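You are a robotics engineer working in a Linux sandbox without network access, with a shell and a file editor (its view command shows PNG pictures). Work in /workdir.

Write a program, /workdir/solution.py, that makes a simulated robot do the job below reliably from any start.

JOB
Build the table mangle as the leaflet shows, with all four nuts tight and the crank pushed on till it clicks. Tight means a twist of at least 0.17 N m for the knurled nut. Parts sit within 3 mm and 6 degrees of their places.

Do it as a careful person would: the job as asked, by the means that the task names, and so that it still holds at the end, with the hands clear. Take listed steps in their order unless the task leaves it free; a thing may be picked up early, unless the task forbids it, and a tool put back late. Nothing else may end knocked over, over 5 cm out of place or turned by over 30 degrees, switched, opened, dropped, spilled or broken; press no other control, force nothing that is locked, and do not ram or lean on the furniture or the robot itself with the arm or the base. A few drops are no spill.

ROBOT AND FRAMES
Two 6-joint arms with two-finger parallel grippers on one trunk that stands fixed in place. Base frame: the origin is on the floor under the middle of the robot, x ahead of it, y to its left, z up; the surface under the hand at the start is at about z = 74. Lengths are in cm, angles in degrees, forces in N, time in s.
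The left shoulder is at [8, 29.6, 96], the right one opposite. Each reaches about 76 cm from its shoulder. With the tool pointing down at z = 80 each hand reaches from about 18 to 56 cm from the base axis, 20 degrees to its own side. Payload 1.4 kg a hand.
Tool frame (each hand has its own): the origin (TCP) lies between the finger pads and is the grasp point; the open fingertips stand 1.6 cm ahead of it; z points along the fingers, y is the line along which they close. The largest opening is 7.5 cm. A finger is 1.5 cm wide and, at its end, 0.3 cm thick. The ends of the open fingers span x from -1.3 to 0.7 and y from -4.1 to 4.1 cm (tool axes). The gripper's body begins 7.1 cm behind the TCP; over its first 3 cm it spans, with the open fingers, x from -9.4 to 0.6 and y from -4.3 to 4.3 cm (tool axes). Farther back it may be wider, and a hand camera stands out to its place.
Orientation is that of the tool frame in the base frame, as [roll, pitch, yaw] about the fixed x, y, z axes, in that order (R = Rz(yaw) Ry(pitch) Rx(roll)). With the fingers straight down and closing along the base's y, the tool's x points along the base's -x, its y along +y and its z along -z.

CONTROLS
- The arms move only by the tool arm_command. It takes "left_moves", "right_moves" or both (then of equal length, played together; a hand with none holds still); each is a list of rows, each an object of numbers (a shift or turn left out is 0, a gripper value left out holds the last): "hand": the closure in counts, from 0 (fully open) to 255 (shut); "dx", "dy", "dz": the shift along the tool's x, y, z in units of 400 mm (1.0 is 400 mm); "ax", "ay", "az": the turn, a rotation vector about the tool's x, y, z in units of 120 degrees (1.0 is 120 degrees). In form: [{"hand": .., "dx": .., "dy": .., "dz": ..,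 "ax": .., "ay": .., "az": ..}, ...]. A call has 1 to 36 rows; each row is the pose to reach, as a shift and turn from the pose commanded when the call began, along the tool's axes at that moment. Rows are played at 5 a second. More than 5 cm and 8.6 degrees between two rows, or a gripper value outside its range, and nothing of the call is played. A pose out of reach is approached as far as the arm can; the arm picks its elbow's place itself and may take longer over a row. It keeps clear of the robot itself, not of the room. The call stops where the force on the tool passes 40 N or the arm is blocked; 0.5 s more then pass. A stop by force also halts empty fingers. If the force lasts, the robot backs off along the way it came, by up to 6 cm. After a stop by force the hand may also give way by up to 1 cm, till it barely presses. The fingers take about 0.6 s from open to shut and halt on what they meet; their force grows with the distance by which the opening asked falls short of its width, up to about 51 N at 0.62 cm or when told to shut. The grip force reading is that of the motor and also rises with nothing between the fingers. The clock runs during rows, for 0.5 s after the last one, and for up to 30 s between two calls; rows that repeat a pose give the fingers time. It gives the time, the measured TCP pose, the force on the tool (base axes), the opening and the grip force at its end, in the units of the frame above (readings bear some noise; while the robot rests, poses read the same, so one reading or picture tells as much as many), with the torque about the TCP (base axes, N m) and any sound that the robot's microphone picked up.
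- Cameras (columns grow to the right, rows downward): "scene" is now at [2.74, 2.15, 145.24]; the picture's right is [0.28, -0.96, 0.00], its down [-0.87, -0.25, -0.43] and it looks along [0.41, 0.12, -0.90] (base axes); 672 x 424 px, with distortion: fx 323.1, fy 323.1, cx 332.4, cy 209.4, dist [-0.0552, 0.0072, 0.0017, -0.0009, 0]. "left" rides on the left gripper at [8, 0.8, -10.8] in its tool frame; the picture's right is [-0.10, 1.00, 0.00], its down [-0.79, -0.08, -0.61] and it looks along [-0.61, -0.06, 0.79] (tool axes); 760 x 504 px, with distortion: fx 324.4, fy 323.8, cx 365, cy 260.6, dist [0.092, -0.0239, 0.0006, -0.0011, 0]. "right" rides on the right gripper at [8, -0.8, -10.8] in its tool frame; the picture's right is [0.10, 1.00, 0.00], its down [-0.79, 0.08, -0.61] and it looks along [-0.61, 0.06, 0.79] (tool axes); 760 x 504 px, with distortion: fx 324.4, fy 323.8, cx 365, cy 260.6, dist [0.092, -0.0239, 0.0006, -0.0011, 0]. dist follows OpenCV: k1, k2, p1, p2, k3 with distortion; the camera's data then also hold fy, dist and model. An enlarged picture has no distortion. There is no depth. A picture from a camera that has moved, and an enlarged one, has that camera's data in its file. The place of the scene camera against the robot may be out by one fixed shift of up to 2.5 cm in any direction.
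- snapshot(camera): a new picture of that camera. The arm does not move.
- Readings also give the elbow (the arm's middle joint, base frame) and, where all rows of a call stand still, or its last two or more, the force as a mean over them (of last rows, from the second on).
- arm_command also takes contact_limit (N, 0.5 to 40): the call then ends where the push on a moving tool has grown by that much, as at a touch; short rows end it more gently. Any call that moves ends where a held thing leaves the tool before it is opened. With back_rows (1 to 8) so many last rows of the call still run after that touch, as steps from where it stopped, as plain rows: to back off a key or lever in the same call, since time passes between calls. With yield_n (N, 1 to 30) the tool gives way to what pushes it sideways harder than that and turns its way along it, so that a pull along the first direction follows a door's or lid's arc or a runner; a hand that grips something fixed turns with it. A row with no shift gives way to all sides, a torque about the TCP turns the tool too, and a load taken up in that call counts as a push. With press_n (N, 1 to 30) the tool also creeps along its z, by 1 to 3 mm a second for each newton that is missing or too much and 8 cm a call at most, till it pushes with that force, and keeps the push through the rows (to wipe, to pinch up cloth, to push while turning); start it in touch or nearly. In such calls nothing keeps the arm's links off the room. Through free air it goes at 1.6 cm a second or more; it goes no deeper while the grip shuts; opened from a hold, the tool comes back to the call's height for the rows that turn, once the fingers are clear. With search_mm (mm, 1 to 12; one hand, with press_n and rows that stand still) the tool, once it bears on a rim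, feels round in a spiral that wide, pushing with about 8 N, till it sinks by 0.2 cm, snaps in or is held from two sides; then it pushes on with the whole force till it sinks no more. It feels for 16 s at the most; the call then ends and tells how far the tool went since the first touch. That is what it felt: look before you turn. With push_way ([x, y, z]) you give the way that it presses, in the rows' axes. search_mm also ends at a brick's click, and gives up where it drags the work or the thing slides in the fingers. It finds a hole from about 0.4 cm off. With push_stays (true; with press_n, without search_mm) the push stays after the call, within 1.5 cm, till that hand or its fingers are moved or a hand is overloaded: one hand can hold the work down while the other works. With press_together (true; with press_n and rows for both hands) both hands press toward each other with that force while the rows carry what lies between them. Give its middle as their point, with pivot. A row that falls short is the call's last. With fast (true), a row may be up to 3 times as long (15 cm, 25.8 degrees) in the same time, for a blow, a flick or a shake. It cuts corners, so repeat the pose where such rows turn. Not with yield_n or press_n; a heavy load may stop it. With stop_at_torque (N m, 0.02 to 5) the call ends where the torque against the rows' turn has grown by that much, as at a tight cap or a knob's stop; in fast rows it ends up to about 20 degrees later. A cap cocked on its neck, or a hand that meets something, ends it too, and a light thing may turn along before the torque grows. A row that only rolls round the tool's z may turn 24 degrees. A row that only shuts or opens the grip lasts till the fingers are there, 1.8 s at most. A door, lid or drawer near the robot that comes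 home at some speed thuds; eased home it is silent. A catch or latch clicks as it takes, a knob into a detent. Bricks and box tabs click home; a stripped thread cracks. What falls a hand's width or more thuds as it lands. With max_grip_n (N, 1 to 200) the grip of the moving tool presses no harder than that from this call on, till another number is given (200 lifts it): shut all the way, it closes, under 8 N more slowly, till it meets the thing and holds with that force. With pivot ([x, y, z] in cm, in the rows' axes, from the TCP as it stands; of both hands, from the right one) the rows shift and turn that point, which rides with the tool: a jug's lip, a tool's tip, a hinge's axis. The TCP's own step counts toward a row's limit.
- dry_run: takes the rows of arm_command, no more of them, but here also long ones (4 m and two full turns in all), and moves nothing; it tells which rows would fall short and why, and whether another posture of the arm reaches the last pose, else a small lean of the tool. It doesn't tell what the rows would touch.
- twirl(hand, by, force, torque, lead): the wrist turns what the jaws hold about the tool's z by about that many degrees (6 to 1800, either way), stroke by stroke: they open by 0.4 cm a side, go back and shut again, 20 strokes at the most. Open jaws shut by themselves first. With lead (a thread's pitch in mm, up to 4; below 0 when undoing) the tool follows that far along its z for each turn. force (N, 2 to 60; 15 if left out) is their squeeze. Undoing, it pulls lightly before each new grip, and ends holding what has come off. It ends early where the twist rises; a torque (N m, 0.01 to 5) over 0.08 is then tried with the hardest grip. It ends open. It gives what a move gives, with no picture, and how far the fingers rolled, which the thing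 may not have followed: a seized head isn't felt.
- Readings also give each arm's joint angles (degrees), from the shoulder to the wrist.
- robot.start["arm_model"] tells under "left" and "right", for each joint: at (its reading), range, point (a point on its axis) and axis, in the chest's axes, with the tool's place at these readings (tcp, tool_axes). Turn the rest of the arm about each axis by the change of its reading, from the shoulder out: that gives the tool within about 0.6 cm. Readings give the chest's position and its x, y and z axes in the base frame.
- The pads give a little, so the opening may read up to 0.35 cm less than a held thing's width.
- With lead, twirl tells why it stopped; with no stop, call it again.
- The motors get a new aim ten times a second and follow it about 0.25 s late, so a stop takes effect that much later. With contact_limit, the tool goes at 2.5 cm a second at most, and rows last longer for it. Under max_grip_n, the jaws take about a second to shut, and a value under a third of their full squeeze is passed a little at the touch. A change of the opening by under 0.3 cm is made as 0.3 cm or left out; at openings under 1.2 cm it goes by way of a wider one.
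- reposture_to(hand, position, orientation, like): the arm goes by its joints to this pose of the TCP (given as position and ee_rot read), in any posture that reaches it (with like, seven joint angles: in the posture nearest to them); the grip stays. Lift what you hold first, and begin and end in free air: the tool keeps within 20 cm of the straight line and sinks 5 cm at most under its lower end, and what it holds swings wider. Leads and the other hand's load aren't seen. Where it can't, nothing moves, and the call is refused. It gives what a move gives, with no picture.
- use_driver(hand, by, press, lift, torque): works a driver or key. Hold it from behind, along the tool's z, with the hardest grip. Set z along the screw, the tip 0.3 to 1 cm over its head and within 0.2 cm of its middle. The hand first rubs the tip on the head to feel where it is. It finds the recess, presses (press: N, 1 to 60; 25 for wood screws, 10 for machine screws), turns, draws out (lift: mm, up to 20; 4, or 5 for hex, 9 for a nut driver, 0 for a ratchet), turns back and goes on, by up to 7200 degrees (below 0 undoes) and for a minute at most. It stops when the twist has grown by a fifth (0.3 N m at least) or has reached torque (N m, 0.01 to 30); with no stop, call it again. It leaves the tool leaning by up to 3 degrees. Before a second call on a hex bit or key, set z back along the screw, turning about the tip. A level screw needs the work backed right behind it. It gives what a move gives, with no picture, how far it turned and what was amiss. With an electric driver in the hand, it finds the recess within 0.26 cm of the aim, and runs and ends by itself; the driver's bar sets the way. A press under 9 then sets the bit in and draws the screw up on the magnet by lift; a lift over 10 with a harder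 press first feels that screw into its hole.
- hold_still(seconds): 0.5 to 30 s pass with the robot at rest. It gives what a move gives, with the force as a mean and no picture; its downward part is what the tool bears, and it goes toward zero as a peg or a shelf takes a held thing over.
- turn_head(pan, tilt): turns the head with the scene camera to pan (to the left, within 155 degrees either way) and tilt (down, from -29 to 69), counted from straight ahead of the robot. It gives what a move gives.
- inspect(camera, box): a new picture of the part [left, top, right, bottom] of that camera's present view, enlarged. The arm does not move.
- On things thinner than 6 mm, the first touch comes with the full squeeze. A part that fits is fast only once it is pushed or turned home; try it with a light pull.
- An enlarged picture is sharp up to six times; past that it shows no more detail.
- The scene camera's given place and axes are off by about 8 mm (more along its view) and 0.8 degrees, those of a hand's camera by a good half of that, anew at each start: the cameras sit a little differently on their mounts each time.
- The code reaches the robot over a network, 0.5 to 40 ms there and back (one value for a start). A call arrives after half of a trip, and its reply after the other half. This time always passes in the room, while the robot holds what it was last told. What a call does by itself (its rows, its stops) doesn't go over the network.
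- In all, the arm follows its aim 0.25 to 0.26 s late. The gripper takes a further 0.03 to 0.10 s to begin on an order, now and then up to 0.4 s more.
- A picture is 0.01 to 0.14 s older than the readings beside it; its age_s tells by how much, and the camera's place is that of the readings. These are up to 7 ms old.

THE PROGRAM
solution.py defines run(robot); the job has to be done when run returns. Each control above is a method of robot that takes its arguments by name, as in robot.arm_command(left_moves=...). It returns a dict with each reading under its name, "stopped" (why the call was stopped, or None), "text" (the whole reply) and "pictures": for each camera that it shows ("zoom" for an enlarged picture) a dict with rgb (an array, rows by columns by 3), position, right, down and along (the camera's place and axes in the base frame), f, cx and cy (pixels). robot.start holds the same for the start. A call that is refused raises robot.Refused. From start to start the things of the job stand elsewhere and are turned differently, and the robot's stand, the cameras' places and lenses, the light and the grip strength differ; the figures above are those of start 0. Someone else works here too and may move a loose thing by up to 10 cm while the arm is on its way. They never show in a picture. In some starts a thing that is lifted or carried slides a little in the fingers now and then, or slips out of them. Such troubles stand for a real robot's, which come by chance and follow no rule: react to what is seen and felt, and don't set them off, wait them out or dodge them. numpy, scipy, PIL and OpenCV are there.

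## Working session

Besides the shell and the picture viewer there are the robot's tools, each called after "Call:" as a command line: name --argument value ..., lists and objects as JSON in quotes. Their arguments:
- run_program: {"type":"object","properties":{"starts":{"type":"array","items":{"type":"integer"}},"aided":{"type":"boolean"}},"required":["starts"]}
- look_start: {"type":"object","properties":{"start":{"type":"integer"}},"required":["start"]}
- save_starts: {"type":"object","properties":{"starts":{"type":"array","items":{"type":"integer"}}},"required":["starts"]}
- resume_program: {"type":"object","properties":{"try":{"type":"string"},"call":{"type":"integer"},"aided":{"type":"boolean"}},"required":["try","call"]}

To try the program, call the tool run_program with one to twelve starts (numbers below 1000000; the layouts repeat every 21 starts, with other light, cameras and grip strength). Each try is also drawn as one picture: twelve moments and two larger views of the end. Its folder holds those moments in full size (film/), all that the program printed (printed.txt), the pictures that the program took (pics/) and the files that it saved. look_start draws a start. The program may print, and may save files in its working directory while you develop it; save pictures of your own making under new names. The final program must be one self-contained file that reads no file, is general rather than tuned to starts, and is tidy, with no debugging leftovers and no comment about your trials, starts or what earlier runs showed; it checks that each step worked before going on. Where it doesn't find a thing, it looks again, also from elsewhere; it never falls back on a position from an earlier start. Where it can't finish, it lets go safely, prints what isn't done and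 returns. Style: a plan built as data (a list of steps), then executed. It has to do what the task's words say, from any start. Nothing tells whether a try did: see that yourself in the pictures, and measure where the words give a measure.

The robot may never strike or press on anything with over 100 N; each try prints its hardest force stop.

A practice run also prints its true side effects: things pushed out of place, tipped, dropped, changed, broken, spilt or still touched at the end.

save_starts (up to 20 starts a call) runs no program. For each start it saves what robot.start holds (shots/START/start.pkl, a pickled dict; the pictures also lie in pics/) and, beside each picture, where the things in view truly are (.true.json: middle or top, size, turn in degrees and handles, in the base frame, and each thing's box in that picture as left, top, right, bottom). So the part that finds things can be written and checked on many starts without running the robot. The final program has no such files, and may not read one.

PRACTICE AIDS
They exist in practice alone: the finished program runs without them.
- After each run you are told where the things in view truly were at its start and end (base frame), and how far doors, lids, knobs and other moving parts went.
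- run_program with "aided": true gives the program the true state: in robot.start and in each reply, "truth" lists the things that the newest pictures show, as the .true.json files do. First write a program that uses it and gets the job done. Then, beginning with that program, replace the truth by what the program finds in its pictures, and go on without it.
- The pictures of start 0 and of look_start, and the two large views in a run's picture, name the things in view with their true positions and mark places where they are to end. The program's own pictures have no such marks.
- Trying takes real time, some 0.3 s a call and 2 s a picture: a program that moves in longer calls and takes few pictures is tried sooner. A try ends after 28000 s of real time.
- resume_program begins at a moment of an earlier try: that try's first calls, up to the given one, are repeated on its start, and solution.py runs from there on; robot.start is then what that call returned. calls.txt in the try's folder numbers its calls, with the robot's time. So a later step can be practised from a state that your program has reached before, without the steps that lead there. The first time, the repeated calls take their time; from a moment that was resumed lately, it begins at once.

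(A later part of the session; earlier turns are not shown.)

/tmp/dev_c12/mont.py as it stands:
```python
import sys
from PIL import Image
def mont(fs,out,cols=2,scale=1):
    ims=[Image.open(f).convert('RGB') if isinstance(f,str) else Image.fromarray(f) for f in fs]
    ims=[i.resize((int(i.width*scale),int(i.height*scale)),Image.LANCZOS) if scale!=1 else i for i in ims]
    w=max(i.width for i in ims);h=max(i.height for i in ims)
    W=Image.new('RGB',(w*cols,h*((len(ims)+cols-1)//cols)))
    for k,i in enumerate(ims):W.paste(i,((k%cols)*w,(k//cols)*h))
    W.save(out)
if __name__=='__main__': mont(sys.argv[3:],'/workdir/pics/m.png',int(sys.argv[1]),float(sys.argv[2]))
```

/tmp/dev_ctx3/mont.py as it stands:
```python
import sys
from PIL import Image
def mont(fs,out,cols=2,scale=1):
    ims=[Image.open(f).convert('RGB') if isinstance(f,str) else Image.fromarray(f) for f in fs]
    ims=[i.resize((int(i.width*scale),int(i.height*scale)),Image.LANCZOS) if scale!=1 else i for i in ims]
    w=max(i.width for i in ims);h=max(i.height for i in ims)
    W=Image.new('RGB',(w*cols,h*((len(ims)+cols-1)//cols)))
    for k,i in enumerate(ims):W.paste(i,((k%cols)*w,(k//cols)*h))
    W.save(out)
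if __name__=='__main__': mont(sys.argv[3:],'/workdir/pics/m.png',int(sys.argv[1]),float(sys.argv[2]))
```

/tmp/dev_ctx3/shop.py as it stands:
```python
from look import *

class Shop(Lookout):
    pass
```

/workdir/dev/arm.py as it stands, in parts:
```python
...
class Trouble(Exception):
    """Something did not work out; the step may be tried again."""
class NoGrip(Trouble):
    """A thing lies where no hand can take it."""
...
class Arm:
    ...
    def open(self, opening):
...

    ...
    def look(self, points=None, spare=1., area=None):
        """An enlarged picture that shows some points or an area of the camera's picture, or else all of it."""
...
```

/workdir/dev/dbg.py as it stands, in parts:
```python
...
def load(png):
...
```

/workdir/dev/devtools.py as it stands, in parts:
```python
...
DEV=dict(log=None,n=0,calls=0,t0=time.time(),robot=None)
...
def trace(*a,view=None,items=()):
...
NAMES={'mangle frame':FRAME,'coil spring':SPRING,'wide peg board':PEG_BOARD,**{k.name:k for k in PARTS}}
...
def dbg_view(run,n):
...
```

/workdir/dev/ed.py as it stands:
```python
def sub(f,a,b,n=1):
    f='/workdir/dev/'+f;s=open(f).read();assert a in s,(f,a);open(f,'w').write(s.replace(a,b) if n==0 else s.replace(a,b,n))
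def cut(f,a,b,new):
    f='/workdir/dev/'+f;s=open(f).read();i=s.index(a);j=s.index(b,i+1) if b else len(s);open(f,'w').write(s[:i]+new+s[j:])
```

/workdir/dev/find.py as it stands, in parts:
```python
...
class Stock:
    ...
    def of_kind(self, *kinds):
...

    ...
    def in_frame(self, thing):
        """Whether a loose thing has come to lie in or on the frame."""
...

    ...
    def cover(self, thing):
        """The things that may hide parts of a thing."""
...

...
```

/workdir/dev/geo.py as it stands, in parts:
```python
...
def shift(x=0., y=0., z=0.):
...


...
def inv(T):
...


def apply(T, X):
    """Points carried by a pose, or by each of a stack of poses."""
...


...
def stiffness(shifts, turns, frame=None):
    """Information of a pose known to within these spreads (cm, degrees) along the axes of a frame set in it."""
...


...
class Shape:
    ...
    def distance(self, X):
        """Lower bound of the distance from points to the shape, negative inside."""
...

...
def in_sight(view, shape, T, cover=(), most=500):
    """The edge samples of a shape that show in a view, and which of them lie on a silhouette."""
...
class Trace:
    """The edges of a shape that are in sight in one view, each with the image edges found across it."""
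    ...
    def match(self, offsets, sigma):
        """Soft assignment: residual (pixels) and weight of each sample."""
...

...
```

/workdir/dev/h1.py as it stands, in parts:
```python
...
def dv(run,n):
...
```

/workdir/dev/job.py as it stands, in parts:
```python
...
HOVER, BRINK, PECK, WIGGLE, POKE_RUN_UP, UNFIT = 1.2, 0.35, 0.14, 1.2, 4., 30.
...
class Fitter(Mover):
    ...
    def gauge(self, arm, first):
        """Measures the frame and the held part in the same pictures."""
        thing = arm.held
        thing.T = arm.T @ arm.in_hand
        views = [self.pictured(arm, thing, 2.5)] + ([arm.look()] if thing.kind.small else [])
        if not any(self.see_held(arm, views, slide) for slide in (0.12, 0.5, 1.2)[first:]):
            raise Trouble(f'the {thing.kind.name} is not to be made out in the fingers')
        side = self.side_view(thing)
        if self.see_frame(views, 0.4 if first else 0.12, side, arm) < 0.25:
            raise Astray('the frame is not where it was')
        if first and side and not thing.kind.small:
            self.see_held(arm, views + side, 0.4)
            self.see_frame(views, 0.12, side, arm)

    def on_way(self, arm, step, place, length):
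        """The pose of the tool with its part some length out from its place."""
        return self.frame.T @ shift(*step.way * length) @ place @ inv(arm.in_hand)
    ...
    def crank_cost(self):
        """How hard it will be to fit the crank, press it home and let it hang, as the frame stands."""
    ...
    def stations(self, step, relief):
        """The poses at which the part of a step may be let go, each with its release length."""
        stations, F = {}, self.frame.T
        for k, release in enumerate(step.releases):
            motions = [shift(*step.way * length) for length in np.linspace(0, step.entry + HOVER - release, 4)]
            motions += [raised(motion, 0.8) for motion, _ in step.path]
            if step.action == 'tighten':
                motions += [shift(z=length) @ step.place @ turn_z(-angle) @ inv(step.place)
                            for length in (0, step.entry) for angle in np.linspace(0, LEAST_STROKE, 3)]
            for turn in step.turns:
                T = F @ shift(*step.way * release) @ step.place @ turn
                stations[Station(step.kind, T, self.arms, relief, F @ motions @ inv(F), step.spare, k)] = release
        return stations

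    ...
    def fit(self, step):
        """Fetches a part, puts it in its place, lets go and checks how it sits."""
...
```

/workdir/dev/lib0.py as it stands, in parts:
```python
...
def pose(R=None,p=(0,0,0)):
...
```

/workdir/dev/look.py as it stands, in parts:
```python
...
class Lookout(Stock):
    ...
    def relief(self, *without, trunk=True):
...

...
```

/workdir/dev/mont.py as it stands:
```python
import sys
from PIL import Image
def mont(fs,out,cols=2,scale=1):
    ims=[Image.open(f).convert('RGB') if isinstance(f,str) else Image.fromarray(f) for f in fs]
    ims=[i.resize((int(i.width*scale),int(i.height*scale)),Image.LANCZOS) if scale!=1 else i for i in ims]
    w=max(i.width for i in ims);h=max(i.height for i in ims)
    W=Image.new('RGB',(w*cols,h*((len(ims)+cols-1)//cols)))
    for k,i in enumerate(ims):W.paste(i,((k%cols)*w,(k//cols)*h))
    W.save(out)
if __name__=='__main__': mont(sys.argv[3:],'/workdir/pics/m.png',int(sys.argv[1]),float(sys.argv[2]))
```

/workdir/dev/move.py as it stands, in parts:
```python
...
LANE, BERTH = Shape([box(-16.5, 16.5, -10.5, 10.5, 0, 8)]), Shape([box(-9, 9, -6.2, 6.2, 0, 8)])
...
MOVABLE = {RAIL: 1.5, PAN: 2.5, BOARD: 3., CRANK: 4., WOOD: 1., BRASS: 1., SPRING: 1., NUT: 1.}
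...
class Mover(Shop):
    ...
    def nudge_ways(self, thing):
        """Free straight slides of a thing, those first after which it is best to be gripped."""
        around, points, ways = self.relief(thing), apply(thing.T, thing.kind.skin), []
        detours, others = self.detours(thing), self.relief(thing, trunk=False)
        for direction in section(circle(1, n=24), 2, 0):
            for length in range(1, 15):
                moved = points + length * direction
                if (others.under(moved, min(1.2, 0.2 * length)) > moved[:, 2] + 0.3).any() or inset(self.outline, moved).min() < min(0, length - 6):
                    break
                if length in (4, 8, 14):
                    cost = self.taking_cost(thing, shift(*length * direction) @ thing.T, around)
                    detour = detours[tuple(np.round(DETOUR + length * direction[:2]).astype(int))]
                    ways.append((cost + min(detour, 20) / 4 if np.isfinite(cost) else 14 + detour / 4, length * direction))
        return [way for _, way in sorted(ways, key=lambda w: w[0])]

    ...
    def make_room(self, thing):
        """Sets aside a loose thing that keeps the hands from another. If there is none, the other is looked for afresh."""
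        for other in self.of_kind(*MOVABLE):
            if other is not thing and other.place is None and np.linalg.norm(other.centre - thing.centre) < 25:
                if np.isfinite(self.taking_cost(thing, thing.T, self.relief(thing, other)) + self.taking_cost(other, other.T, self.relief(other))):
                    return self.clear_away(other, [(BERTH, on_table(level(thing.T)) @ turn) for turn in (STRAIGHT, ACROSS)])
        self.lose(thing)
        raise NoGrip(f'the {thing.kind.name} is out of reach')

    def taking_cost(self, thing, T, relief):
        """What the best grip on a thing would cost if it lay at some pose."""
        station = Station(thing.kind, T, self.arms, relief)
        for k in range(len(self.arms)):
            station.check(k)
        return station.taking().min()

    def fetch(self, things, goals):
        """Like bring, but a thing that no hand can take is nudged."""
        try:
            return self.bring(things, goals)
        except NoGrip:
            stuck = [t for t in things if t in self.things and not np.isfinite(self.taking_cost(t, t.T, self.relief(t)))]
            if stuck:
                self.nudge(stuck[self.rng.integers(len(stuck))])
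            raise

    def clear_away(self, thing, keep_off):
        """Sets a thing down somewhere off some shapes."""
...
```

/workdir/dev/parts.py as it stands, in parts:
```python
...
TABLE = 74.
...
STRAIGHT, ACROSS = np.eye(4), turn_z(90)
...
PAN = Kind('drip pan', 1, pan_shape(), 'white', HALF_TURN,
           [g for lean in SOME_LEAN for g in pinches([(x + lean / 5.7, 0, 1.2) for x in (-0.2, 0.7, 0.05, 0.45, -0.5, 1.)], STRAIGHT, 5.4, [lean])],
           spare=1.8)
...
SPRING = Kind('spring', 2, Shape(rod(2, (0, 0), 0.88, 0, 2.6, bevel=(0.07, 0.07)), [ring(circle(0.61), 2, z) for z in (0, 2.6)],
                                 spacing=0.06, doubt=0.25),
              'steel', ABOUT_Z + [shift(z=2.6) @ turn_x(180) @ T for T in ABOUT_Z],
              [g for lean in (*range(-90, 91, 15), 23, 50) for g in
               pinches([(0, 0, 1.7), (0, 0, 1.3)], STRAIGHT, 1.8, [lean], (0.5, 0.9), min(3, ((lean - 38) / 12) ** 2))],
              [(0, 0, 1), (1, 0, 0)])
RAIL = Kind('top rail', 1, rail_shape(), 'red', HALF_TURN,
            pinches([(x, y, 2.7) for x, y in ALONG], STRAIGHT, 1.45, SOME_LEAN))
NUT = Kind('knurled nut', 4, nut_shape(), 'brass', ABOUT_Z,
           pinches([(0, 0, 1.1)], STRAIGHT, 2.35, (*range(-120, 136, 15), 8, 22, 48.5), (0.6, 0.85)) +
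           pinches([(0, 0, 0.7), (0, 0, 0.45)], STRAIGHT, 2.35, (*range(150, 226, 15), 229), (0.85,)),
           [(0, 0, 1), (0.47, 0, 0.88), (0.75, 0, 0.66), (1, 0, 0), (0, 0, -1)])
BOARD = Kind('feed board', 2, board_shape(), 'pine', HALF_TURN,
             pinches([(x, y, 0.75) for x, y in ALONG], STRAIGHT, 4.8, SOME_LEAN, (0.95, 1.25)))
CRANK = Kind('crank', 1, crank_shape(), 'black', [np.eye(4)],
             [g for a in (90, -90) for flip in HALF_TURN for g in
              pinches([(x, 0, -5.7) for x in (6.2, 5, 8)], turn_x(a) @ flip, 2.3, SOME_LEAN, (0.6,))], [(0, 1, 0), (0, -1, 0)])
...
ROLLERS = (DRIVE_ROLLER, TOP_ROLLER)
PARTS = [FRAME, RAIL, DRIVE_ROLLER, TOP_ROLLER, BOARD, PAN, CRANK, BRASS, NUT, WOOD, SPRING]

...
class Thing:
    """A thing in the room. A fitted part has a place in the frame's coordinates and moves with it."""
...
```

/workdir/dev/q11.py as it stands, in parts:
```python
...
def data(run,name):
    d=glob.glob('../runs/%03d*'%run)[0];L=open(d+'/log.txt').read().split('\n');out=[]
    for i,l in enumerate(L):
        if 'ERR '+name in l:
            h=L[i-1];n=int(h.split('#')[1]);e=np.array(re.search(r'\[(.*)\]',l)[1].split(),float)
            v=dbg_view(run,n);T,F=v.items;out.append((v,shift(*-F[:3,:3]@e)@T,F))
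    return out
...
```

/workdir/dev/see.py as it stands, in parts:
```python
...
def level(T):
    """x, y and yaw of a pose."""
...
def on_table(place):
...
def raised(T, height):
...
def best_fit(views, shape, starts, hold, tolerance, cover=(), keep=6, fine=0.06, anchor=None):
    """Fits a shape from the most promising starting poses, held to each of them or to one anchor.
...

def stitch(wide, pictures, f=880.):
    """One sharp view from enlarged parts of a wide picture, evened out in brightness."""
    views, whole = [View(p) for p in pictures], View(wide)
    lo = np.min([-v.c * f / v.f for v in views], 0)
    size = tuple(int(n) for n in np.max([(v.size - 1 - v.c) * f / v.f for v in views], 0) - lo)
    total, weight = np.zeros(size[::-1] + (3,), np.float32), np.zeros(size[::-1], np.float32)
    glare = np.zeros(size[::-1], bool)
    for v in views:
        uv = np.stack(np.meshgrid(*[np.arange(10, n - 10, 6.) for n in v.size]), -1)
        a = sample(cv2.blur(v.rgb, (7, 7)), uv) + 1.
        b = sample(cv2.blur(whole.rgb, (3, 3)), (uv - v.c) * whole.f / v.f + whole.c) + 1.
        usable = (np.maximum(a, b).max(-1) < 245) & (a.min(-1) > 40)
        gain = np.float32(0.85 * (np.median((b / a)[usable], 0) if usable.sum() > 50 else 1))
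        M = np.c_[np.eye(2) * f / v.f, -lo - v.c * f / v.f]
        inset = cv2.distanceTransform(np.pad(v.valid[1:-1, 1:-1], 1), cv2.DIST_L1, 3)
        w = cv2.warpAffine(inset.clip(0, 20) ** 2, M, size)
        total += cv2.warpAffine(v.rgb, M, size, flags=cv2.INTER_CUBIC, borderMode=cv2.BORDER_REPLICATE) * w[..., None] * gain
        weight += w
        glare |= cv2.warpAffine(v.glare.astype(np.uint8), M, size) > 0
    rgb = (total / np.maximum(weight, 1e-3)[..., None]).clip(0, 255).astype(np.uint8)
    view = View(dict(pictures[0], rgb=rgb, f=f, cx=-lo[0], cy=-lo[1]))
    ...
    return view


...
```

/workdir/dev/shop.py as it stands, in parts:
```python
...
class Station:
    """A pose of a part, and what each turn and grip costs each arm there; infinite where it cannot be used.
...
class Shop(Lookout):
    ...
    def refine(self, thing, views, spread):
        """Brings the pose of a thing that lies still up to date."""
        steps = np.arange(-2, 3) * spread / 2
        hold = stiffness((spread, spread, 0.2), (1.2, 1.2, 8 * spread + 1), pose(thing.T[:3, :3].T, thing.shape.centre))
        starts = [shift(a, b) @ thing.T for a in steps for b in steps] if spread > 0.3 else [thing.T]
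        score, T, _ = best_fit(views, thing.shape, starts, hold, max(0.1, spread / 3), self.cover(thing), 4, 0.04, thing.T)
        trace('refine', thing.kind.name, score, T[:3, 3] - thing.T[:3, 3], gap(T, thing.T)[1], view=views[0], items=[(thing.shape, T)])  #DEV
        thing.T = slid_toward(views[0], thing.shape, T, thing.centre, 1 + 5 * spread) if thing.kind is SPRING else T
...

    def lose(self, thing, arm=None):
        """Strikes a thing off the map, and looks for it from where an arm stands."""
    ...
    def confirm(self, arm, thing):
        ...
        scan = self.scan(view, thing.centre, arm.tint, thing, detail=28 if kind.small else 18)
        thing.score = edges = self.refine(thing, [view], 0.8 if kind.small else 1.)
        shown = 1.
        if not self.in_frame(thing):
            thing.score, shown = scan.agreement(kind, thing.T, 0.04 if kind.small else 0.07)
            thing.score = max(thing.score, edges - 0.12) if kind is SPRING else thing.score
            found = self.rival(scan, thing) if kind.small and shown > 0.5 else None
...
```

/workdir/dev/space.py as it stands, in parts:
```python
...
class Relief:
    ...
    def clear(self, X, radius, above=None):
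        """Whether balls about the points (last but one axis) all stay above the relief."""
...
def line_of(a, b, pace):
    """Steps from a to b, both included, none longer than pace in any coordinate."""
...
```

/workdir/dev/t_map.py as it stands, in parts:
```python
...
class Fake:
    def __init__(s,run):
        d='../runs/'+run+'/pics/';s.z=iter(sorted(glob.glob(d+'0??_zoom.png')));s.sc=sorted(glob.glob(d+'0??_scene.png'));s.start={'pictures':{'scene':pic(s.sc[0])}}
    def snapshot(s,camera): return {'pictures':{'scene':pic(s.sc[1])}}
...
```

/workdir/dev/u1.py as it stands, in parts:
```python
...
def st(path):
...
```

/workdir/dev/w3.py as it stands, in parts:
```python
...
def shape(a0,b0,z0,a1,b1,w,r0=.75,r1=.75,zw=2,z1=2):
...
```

View /workdir/pics/m.png

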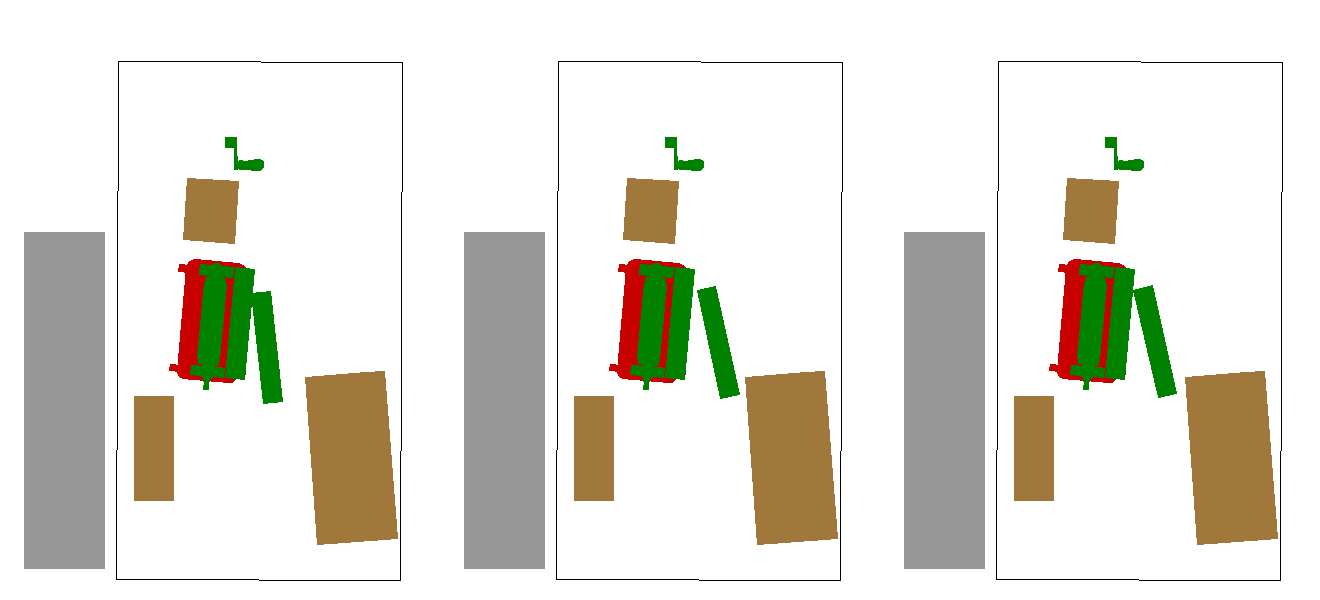

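```bash
cd /workdir/dev; export PYTHONPATH=.:$PYTHONPATH; python3 - <<'E'
from ed import *
sub('move.py','''        """Like bring, but a thing that no hand can take is nudged."""
''','''        """Like bring, but a thing that no hand can take is nudged."""
        for thing in self.of_kind(*MOVABLE):
            thing.T = raised(thing.T, max(0, TABLE - apply(thing.T, thing.shape.corners)[:, 2].min()))
''')
sub('see.py','''def stitch(''','''def slid_lengthwise(views, shape, T, cover):
    """How far a long shape lies from a pose along its own length, to judge by the edges that run across it."""
    def support(x):
        found = [np.zeros(0)]
        for view in views:
            index, contour = in_sight(view, shape, T @ shift(x), cover, 900)
            across = np.abs(shape.tangents[index, 0]) < 0.7
            t = Trace(view, shape, T @ shift(x), 0.3, (index[across], contour[across]))
            found += [t.support(T @ shift(x), 0.12)] if t.n else []
        return np.concatenate(found)

    here = support(0)
    trace('ends', len(here), here.sum() / (len(here) + 1e-9))  #DEV
    if len(here) < 12 or here.mean() > 0.3:
        return 0.
    merit, x = max((np.sum(support(x) - 0.45), x) for x in np.arange(-10.5, 10.6, 0.25))
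    trace('ends at', merit, x)  #DEV
    return x if merit > 3 else 0.


def stitch(''')
sub('shop.py','''        shown = 1.
        if not self.in_frame(thing):''','''        shown = 1.
        if kind in LONG:
            thing.T = thing.T @ shift(slid_lengthwise([arm.look()], thing.shape, thing.T, self.cover(thing)))
        if not self.in_frame(thing):''')
sub('parts.py','''PARTS = [''','''LONG = (*ROLLERS, RAIL, BOARD, PAN)
PARTS = [''')
sub('job.py','''        if first and side and not thing.kind.small:
''','''        if first and side and not thing.kind.small:
            slid = slid_lengthwise(views + side, thing.shape, thing.T, self.cover(thing)) if thing.kind in LONG else 0.
            arm.in_hand = arm.in_hand @ shift(slid)
            if abs(slid) > 2:
                raise Trouble(f'the {thing.kind.name} lies badly in the fingers')
''')
E
grep -n "def dv" -A12 h1.py | head -20; cat > /tmp/a.py <<'E'
from u5 import *
import time,re,see
see.trace=lambda *a,**k: print(' ',*[round(float(x),2) if not isinstance(x,str) else x for x in a],end='')
import glob as G
for run in ('052_start58','052_start63','052_start81'):
  for l in open('../runs/'+run+'/log.txt'):
    m=re.match(r'c\d+ refine (feed board|top rail|drip pan|top roller|drive roller) (\S+) .*#(\d+)',l)
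    if m and float(m[2])>.25:
        import devtools
        og=G.glob;G.glob=lambda p:og(p.replace('052_*',run)) 
        v=dbg_view(52,int(m[3]));G.glob=og
        t0=time.time();print(m[1][-6:],m[3],end='');x=slid_lengthwise([v],NAMES[m[1]].shape,v.items[0],[]);print(' ->',x,'%.1fs'%(time.time()-t0) if x else '',end=' | ')
E
python3 /tmp/a.py; cd ..; echo; W=150 ./L 052_start63 1825 1912 ' (sided|room|rest|side|rock|stroke|lower|align|collar|wiggle|drag|small|poked) |c[0-9]+ (frame|nut) ' | head -30;  W=150 ./L 052_start63 2041 2200 ' (sided|room|rest|side|rock|stroke|lower|align|collar|wiggle|drag|small|poked) |c[0-9]+ (frame|nut) ' | head -40
```

```text
3:def dv(run,n):
4-    d='/workdir/runs/'+run;m=pickle.load(open(d+'/dbg/%03d.pkl'%n,'rb'))
5-    js=[(f,json.load(open(f))) for f in sorted(glob.glob(d+'/pics/*_zoom.json'))]
6-    ref=cv2.imread(d+'/dbg/%03d.jpg'%n).astype(float)
7-    c=[(np.abs(cv2.imread(f[:-4]+'png')-ref).mean(),f,j) for f,j in js if abs(j['f']-m['f'])<.6 and abs(j['cx']-m['c'][0])<.6 and abs(j['cy']-m['c'][1])<.6]
8-    _,f,j=min(c,key=lambda x:x[0]);v=View(dict(j,rgb=cv2.imread(f[:-4]+'png')[...,::-1]),m['T'])
9-    v.tool,v.items,v.width,v.file=m['tool'],m['items'],m['width'],f
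10-    if v.tool is not None: v.cover=[(hand(v.width)[0],v.tool,.12)]
11-    return v
12-if __name__=='__main__':
13-  out=[]
14-  for run,n in [('037_start33',170),('037_start30',56),('037_start37',28),('037_start33',172),('037_start33',190),('037_start30',52)]:
15-    v=dv(run,n);tool_=next(t for t in (pickle.load(open('/workdir/runs/%s/dbg/%03d.pkl'%(run,k),'rb'))['tool'] for k in range(n,0,-1)) if t is not None)
ip pan 22  ends 66.0 0.22  ends at 4.31 1.75 -> 1.75 0.2s | ip pan 23  ends 66.0 0.21  ends at -0.01 1.5 -> 0.0  | ip pan 24  ends 66.0 0.21  ends at -0.02 1.5 -> 0.0  | ip pan 26  ends 59.0 0.49 -> 0.0  | ip pan 27  ends 66.0 0.47 -> 0.0  | ip pan 28  ends 66.0 0.47 -> 0.0  | roller 88  ends 83.0 0.85 -> 0.0  | roller 89  ends 9.0 0.96 -> 0.0  | roller 117  ends 86.0 0.69 -> 0.0  | roller 118  ends 6.0 0.66 -> 0.0  | p rail 209  ends 187.0 0.63 -> 0.0  | p rail 210  ends 181.0 0.67 -> 0.0  |  board 354  ends 41.0 0.01  ends at 7.74 -5.5 -> -5.5 0.1s |  board 355  ends 41.0 0.02  ends at 12.35 -5.5 -> -5.5 0.1s |  board 357  ends 41.0 0.02  ends at 2.11 5.25 -> 0.0  |  board 358  ends 5.0 0.04 -> 0.0  |  board 397  ends 41.0 0.76 -> 0.0  |  board 398  ends 41.0 0.73 -> 0.0  |  board 423  ends 93.0 0.86 -> 0.0  |  board 426  ends 139.0 0.69 -> 0.0  |  board 429  ends 47.0 0.86 -> 0.0  |  board 431  ends 20.0 0.82 -> 0.0  |  board 434  ends 21.0 0.85 -> 0.0  |  board 437  ends 26.0 0.84 -> 0.0  |  board 440  ends 139.0 0.78 -> 0.0  |  board 443  ends 49.0 0.74 -> 0.0  | p rail 20  ends 112.0 0.81 -> 0.0  | p rail 21  ends 107.0 0.76 -> 0.0  | ip pan 52  ends 66.0 0.57 -> 0.0  | ip pan 53  ends 66.0 0.52 -> 0.0  | roller 121  ends 83.0 0.74 -> 0.0  | roller 122  ends 0.0 0.0 -> 0.0  | roller 153  ends 87.0 0.72 -> 0.0  | roller 154  ends 1.0 0.65 -> 0.0  | p rail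 287  ends 114.0 0.79 -> 0.0  | p rail 288  ends 106.0 0.8 -> 0.0  |  board 486  ends 41.0 0.81 -> 0.0  |  board 487  ends 41.0 0.8 -> 0.0  |  board 509  ends 41.0 0.83 -> 0.0  |  board 510  ends 41.0 0.83 -> 0.0  |  board 512  ends 41.0 0.83 -> 0.0  |  board 513  ends 41.0 0.84 -> 0.0  |  board 515  ends 41.0 0.83 -> 0.0  |  board 516  ends 5.0 0.95 -> 0.0  | p rail 20  ends 108.0 0.82 -> 0.0  | p rail 21  ends 99.0 0.79 -> 0.0  | ip pan 32  ends 66.0 0.63 -> 0.0  | ip pan 33  ends 66.0 0.59 -> 0.0  | roller 92  ends 89.0 0.87 -> 0.0  | roller 93  ends 84.0 0.9 -> 0.0  | roller 115  ends 84.0 0.71 -> 0.0  | roller 116  ends 57.0 0.65 -> 0.0  | p rail 218  ends 101.0 0.84 -> 0.0  | p rail 219  ends 97.0 0.87 -> 0.0  | p rail 221  ends 174.0 0.86 -> 0.0  | p rail 222  ends 115.0 0.64 -> 0.0  | 
c1826 refine feed board .87 [0 0 0] .08 #516
c1828 gripped feed board 4.74 51.10 [.06 -.13 -.05 .04 .14 -.12]
c1830 REPLY arm_command {} t: 2905.4 | stops so far: 2, the hardest at 40 N | stopped in row 23 (left hand): the held thing left the tool; the command
c1830 TROUBLE the left arm was stopped: stopped in row 23 (left hand): the held thing left the tool; the commanded pose is now the measured one
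c1845 small
c1845 missing feed board #517
c1848 small
c1848 missing feed board #518
c1851 small
c1851 missing feed board #519
c1854 small
c1854 missing feed board #520
c1857 small
c1857 missing feed board #521
c1861 small
c1861 missing feed board #522
c1864 small
c1864 missing feed board #523
c1867 small
c1867 missing feed board #524
c1870 small
c1870 missing feed board #525
c1873 small
c1873 missing feed board #526
c1876 small
c1876 missing feed board #527
c1876 TROUBLE no feed board is to be seen
c1880 fitted feed board .61 [-.55 2.45 1.67 8.36 -1.58 -.05] #530
c1880 verify .61 (2.40 2.43 8.51)
c1884 fitted feed board .44 [1.07 3.06 1.29 1.92 3.10 2.07] #533
c2041 small
c2041 missing feed board #569
c2041 TROUBLE no feed board is to be seen
c2041 FAILED 21 no feed board is to be seen
c2042   TRUE drive roller [1.56 -.01 8.20] 90 tilt 90 [5.30 11.00]
c2042   TRUE top roller [-.21 -.09 13.10] 90 tilt 90 [10.20 16.00]
c2042   TRUE feed board [-.04 6.95 9.00] -179.00 tilt 0 [8.40 9.60]
c2042   TRUE feed board [2.94 -5.21 8.00] 0 tilt 90 [1.40 14.60]
c2043 STATE 21 t=3272 real=5048 cpu=723 MB=738
c2043 STEP 22 fit crank
c2043 legs crank 2 21.01 left leans 40.04 40 [65.57 54.30 75.29] [34.33 69.83 75.28]
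c2047 refine crank .55 [1.56 -.82 .22] 1.34 #570
c2047 confirm crank .65 1.00
c2050 refine crank .65 [.15 -.25 .15] .50 #571
c2052 gripped crank 2.51 51.30 [.08 -.03 .14 .17 -.08 .10]
c2056 held crank .68 [-.12 0 -.10 .01 .30 -.08] #572
c2059 legs crank 1 6.72 left leans 15.00 14.54 [37.00 65.00 75.28] [26.67 7.70 82.43]
c2063 refine crank .52 [.50 -.64 .17] .61 #573
c2063 confirm crank .38 1.00
c2066 refine crank .51 [.03 -.01 -.01] .21 #574
c2068 gripped crank 2.51 51.30 [-.02 .15 .05 .03 -.05 -.31]
c2069 TROUBLE no free way for the left arm
c2072 held crank .51 [.16 .02 -.07 .11 .62 .35] #575
c2075 legs crank 1 10.72 left leans 15.00 14.54 [39.00 63.00 75.28] [26.67 7.70 82.43]
c2078 refine crank .47 [.04 .10 .20] .60 #576
c2078 confirm crank .35 1.00
c2081 refine crank .49 [.01 -.07 0] .04 #577
c2083 gripped crank 2.51 50.90 [0 0 .06 .05 .21 .06]
c2084 TROUBLE no free way for the left arm
c2087 held crank .50 [.10 .02 -.06 .09 .51 .05] #578
c2090 legs crank 2 14.28 left leans 0 0 [39.00 63.00 75.28] [52.83 .67 75.28]
c2093 refine crank .48 [.12 -.02 .22] .52 #579
c2093 confirm crank .28 1.00
c2093 TROUBLE the crank is no longer where it was
c2106 small
c2106 missing #580
c2106 legs crank 2 17.12 left leans 24.95 25.00 [39.22 62.83 75.42] [51.51 -4.10 75.28]
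c2110 refine crank .49 [-.23 .23 .06] .51 #581
c2110 confirm crank .37 1.00
c2113 refine crank .45 [-.06 .10 -.05] .36 #582
```

```bash
cd /workdir/dev; export PYTHONPATH=.:$PYTHONPATH; sed -i 's/return x if merit > 3 else 0\./return x if merit > 2 else 0./' see.py; grep -n "^PAINTS" -A12 see.py | cut -c1-200 | head -16; cd ..;  W=150 ./L 052_start63 2114 2300 ' (sided|room|rest|side|rock|stroke|lower|align|collar|wiggle|drag|poked|TRUE) |c[0-9]+ (frame|nut|small)' | head -36; cd dev; rm -f ../pics/m.png; python3 mont.py 3 0.8 ../runs/052_start63/dbg/{570,573,579,584,586,588}.jpg
```

```text
6:PAINTS = {'table': ((-0.9, -0.07, -0.09, -9), (0.6, 0.045, 0.055, 9)),
7-          'red': ((-1.9, 0.62, 0.2, 0), (0, 1.5, 0.8, 0.8)),
8-          'black': ((-3, -0.1, -0.15, -9), (-0.6, 0.28, 0.28, 9)),
9-          'steel': ((-3, -0.1, -0.15, -9), (-0.42, 0.24, 0.3, 9)),
10-          'cream': ((-0.7, 0, 0.04, 0), (0.7, 0.22, 0.32, 9)),
11-          'white': ((-0.6, 0.015, 0.025, 0), (0.7, 0.19, 0.21, 9)),
12-          'pine': ((-0.5, 0.12, 0.28, 0), (0.5, 0.35, 0.56, 9)),
13-          'oak': ((-0.9, 0.3, 0.4, 1.1), (0.2, 0.55, 0.75, 2)),
14-          'brown': ((-2, 0.25, 0.2, 0.74), (-0.25, 0.7, 0.8, 1.2)),
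15-          'brass': ((-2, -0.1, 0.48, 1.9), (0.6, 0.75, 2.5, 99))}
16-PALE = ('table', 'white', 'cream')
17-
18-
c2115 gripped crank 2.51 50.90 [-.09 -.07 -.06 .06 -.01 .08]
c2117 REPLY arm_command {} t: 3383.1 | heard: thud | stops so far: 2, the hardest at 40 N | stopped in row 17 (left hand): the held thing left the too
c2117 TROUBLE the left arm was stopped: stopped in row 17 (left hand): the held thing left the tool; the commanded pose is now the measured one
c2130 missing #583
c2130 legs crank 2 17.16 left leans -20.11 -20 [59.28 63.82 75.31] [52.51 -3.10 75.28]
c2134 refine crank .28 [1.85 -.97 .05] 1.47 #584
c2134 confirm crank .21 1.00
c2134 TROUBLE the crank is no longer where it was
c2147 missing #585
c2147 legs crank 2 21.12 left leans -15.09 -15.00 [59.24 63.78 75.35] [51.51 -4.10 75.28]
c2151 refine crank .18 [.16 -1.02 -.02] 1.96 #586
c2151 confirm crank .07 1.00
c2151 TROUBLE the crank is no longer where it was
c2164 missing #587
c2164 legs crank 2 21.66 left leans 35.09 35.00 [59.24 63.78 75.35] [56.73 -10.85 75.28]
c2168 refine crank .15 [.15 -.64 0] 3.57 #588
c2168 confirm crank .07 1.00
c2168 TROUBLE the crank is no longer where it was
c2181 missing #589
c2181 legs crank 2 25.04 left leans -15.09 -15.00 [59.25 63.79 75.34] [53.51 -.10 75.28]
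c2185 refine crank .19 [.25 -1.04 0] 2.18 #590
c2185 confirm crank .07 1.00
c2185 TROUBLE the crank is no longer where it was
c2198 missing crank #591
c2202 missing crank #592
c2205 missing crank #593
c2208 missing crank #594
c2211 missing crank #595
c2214 missing crank #596
c2217 missing crank #597
c2222 missing crank #598
c2225 missing #599
c2225 nudge crank 1.01 left [-9.90 -9.90 0] [-.46 -.24 .52] [.24 .70 -.67] False
c2229 refine crank .36 [-.13 -.57 .05] 1.50 #600
c2229 confirm crank .37 1.00
c2233 nudged [-11.40 -11.33 -.38] [1.40 .90 -.60]
```

View /workdir/pics/m.png

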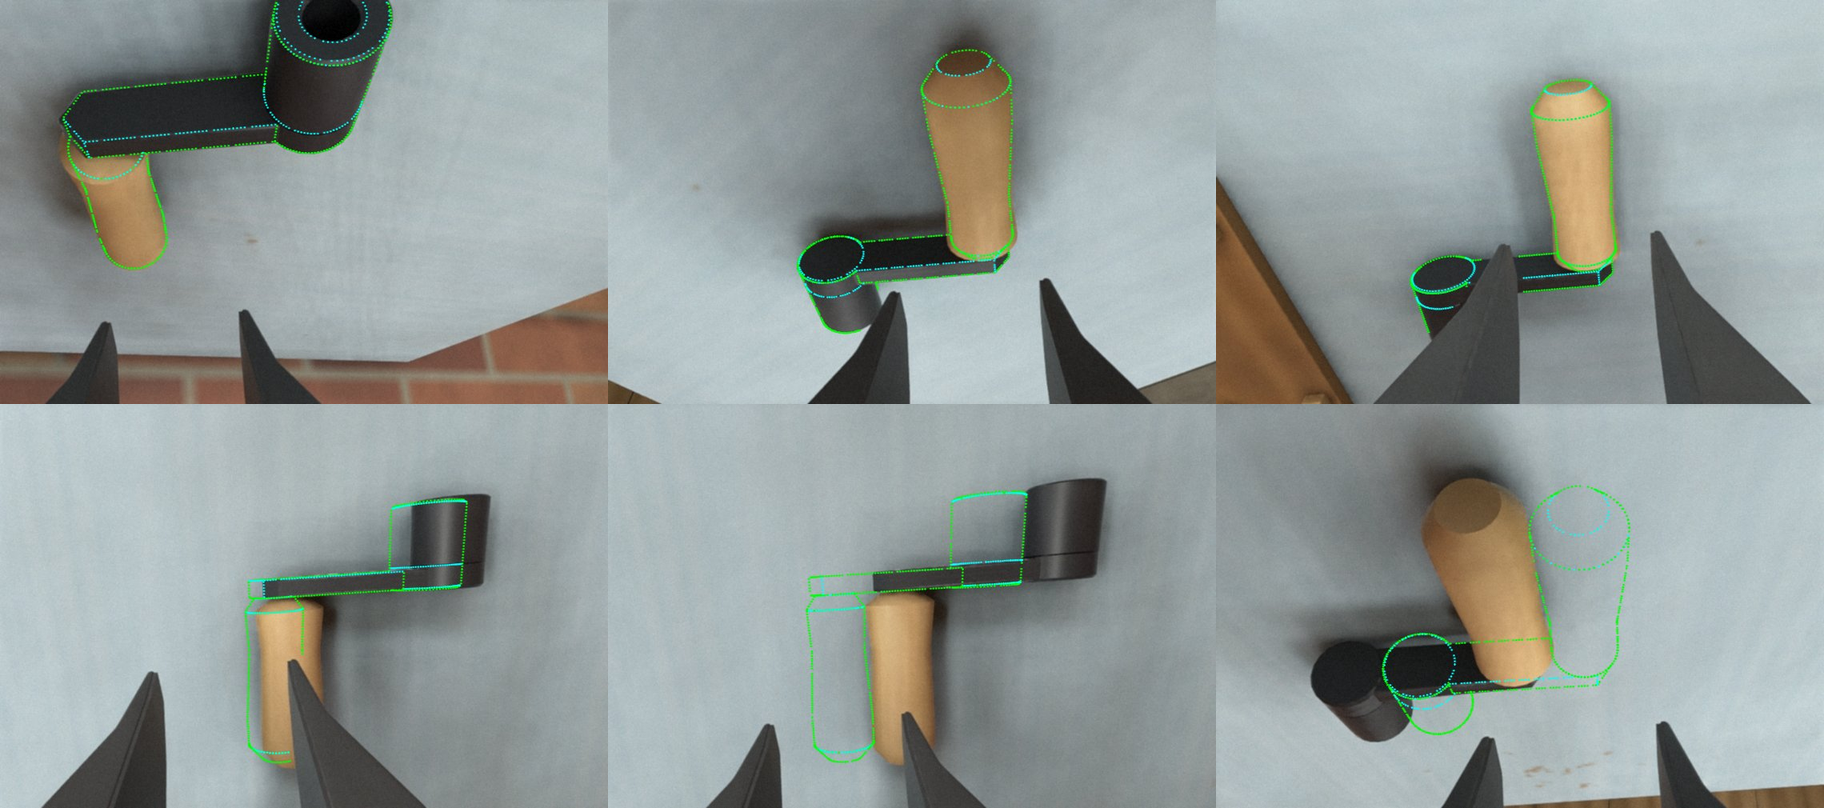

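```bash
cd /workdir/dev; export PYTHONPATH=.:$PYTHONPATH; python3 - <<'E'
from ed import *
sub('shop.py','''        steps = np.arange(-2, 3) * spread / 2
        hold = stiffness((spread, spread, 0.2), (1.2, 1.2, 8 * spread + 1), pose(thing.T[:3, :3].T, thing.shape.centre))
        starts = [shift(a, b) @ thing.T for a in steps for b in steps] if spread > 0.3 else [thing.T]
        score, T, _ = best_fit(views, thing.shape, starts, hold, max(0.1, spread / 3), self.cover(thing), 4, 0.04, thing.T)
''','''        steps = line_of(-spread, spread, min(0.7, spread / 2))
        hold = stiffness((spread, spread, 0.2), (1.2, 1.2, 8 * spread + 1), pose(thing.T[:3, :3].T, thing.shape.centre))
        starts = [shift(a, b) @ thing.T for a in steps for b in steps] if spread > 0.3 else [thing.T]
        score, T, _ = best_fit(views, thing.shape, starts, hold, np.clip(spread / 3, 0.1, 0.35), self.cover(thing), 4, 0.04, thing.T)
''')
sub('shop.py','''        shown = 1.
        if kind in LONG:''','''        if edges < 0.4 and not kind.small:
            near, thing.T = (edges, thing.T), before
            edges, thing.T = max(near, (self.refine(thing, [view], 3.5) - 0.05, thing.T), key=lambda fit: fit[0])
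        thing.score, shown = edges, 1.
        if kind in LONG:''')
sub('shop.py','''        thing.score = edges = self.refine(''','''        edges = self.refine(''')
sub('shop.py','''            thing.score = max(thing.score, edges - 0.12) if kind is SPRING else thing.score''','''            thing.score = max(thing.score, edges - 0.12) if kind in (SPRING, CRANK) else thing.score''')
sub('job.py','''                stations[Station(step.kind, T, self.arms, relief, F @ motions @ inv(F), step.spare, k)] = release
''','''                waiting = apply(F @ shift(*step.way * (step.entry + HOVER + 0.5)) @ step.place @ turn, step.kind.skin)
                cost = k + UNFIT * (step.kind is CRANK and not relief.clear(waiting, 0.6))
                stations[Station(step.kind, T, self.arms, relief, F @ motions @ inv(F), step.spare, cost)] = release
''')
sub('move.py','min(1.2, 0.2 * length)','min(0.7, 0.1 * length)')
cut('move.py','''        for other in self.of_kind(*MOVABLE):
            if other is not thing and other.place is None and''','''    def taking_cost(''','''        gaps = {t: t.shape.distance(apply(inv(t.T) @ thing.T, thing.kind.skin)).min()
                for t in self.of_kind(*MOVABLE) if t is not thing and t.place is None}
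        for other in sorted(gaps, key=gaps.get):
            if gaps[other] < 2.5 or gaps[other] < 15 and np.isfinite(self.taking_cost(thing, thing.T, self.relief(thing, other))):
                if np.isfinite(self.taking_cost(other, other.T, self.relief(other))):
                    return self.clear_away(other, [(BERTH, on_table(level(thing.T)) @ turn) for turn in (STRAIGHT, ACROSS)])
        self.ghosts.append(thing)
        self.lose(thing)
        raise NoGrip(f'the {thing.kind.name} is out of reach')

''')
E
cat > /tmp/a.py <<'E'
from u5 import *
import time
shop=st('052_start63/state_21.pkl')
t=shop.of_kind(CRANK)[0]
for n in (584,586,588):
    v=dv('052_start63',n);t.T=shift(59.24-apply(v.items[0],CRANK.shape.centre)[0],63.78-apply(v.items[0],CRANK.shape.centre)[1])@v.items[0];t0=time.time()
    print(n,shop.refine(t,[v],3.5),t.centre,time.time()-t0)
print('crank cost',shop.crank_cost())
shop=st('052_start63/state_18.pkl')
n=max(int(l.split('#')[1]) for l in open('../runs/052_start63/log.txt') if l.startswith('c1617 missing'))
T=pickle.load(open('../runs/052_start63/dbg/%d.pkl'%n,'rb'))['items'][-1];t=Thing(NUT,T);shop.things.append(t)
print(t.centre,T[:3,2],apply(T,NUT.shape.corners)[:,2].min(),shop.taking_cost(t,T,shop.relief(t)),[(shop.taking_cost(t,T,shop.relief(t,b)),shop.taking_cost(b,b.T,shop.relief(b))) for b in shop.of_kind(BOARD)],shop.nudge_ways(t))
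E
python3 /tmp/a.py; cat e13.py; cd ..; W=200 ./L 052_start54 1312 1325 ' (sided|room|rest|side|rock|stroke|align|collar|wiggle|drag|poked|TRUE) |c[0-9]+ (frame|nut|small)'; grep -h -o "stopped in row [0-9]* ([a-z]* hand): [a-z ]*[0-9]* N\|hardest at [0-9]* N" runs/052*/log.txt | sort | uniq -c | sort -k4 | tail -12
```

```text
584 0.3861257092657669 [61.74 62.93 75.48] 0.5067715644836426
586 0.35718716091739094 [61.87 62.87 75.43] 0.5136532783508301
588 0.487091755191883 [61.58 62.97 75.53] 0.5170307159423828
crank cost 8.168946288234494
[ 34.53 -18.15  75.17] [-0.82 -0.57  0.  ] 73.99996499027603 inf [(np.float64(inf), np.float64(0.205668580024191)), (np.float64(inf), np.float64(0.5078566451287989))] [array([ -0., -14.,   0.]), array([-0., -8.,  0.]), array([-0., -4.,  0.]), array([0., 4., 0.])]
from devtools import *
@guarded
def run(robot):
    def off(p):
        return gap(load_state(p,robot).left.commanded,reading_pose(robot.start,'left'))[0]
    p=min(('046_start35/state_0.pkl','047_start49/state_0.pkl'),key=off)
    shop=load_state(p,robot)
    do_steps(shop,robot,[1],6)
c1312 lower .58 [.09 .01 .57 -.15 -.03 .15] [1.30 2.10 -.20]
c1313 held feed board .85 [-.06 .01 .07 -.04 .37 .19] #414
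c1314   ERR feed board [-.03 .03 .02] tilt .09 [0, 0]
c1314 in? [.11 -.04 .63 -.13 -.01 .08]
c1318 fitted feed board .77 [.09 -.04 .04 -.86 -.21 .13] #419
c1318 verify .77 (0.12 .09 .89)
c1320 STATE 21 t=2325 real=3839 cpu=315 MB=483
c1320 STEP 22 fit crank
c1320 legs crank 2 14.27 left leans 30 30 [56.80 63.14 75.30] [53.83 -.33 75.28]
c1321 REPLY arm_command {} t: 2328.7 | right hand out of reach, approached as far as the arm can: row 7 (row 7: the arm would meet the other arm; short by .9 cm and 3.0 degrees) | stops so far: 1, the
c1322 REPLY arm_command {} t: 2332.4 | stops so far: 2, the hardest at 49 N | stopped in row 12 (right hand): the force on the tool passed its limit at 49 N (the readings are from after the stop); the
c1322 TROUBLE the right arm was stopped: stopped in row 12 (right hand): the force on the tool passed its limit at 49 N (the readings are from after the stop); the commanded pose is now the measured o
c1323 REPLY arm_command {} t: 2333.8 | stops so far: 3, the hardest at 49 N | stopped in row 4 (right hand): the force on the tool passed its limit at 45 N (the readings are from after the stop); the 
c1323 TROUBLE the right arm was stopped: stopped in row 4 (right hand): the force on the tool passed its limit at 45 N (the readings are from after the stop); the commanded pose is now the measured on
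c1324 legs crank 2 18.29 left leans 30 30 [56.80 63.14 75.30] [54.83 -1.33 75.28]
      1 stopped in row 10 (left hand): the force on the tool passed its limit at 40 N
      2 stopped in row 12 (right hand): the force on the tool passed its limit at 49 N
      1 stopped in row 13 (left hand): the force on the tool passed its limit at 43 N
      1 stopped in row 13 (right hand): the force on the tool passed its limit at 40 N
      1 stopped in row 20 (right hand): the force on the tool passed its limit at 40 N
      2 stopped in row 4 (right hand): the force on the tool passed its limit at 45 N
      1 stopped in row 5 (left hand): the force on the tool passed its limit at 45 N
      1 stopped in row 7 (left hand): the force on the tool passed its limit at 40 N
      1 stopped in row 8 (left hand): the force on the tool passed its limit at 40 N
      1 stopped in row 9 (left hand): the force on the tool passed its limit at 40 N
      1 stopped in row 9 (left hand): the force on the tool passed its limit at 42 N
      1 stopped in row 9 (left hand): the force on the tool passed its limit at 44 N
```

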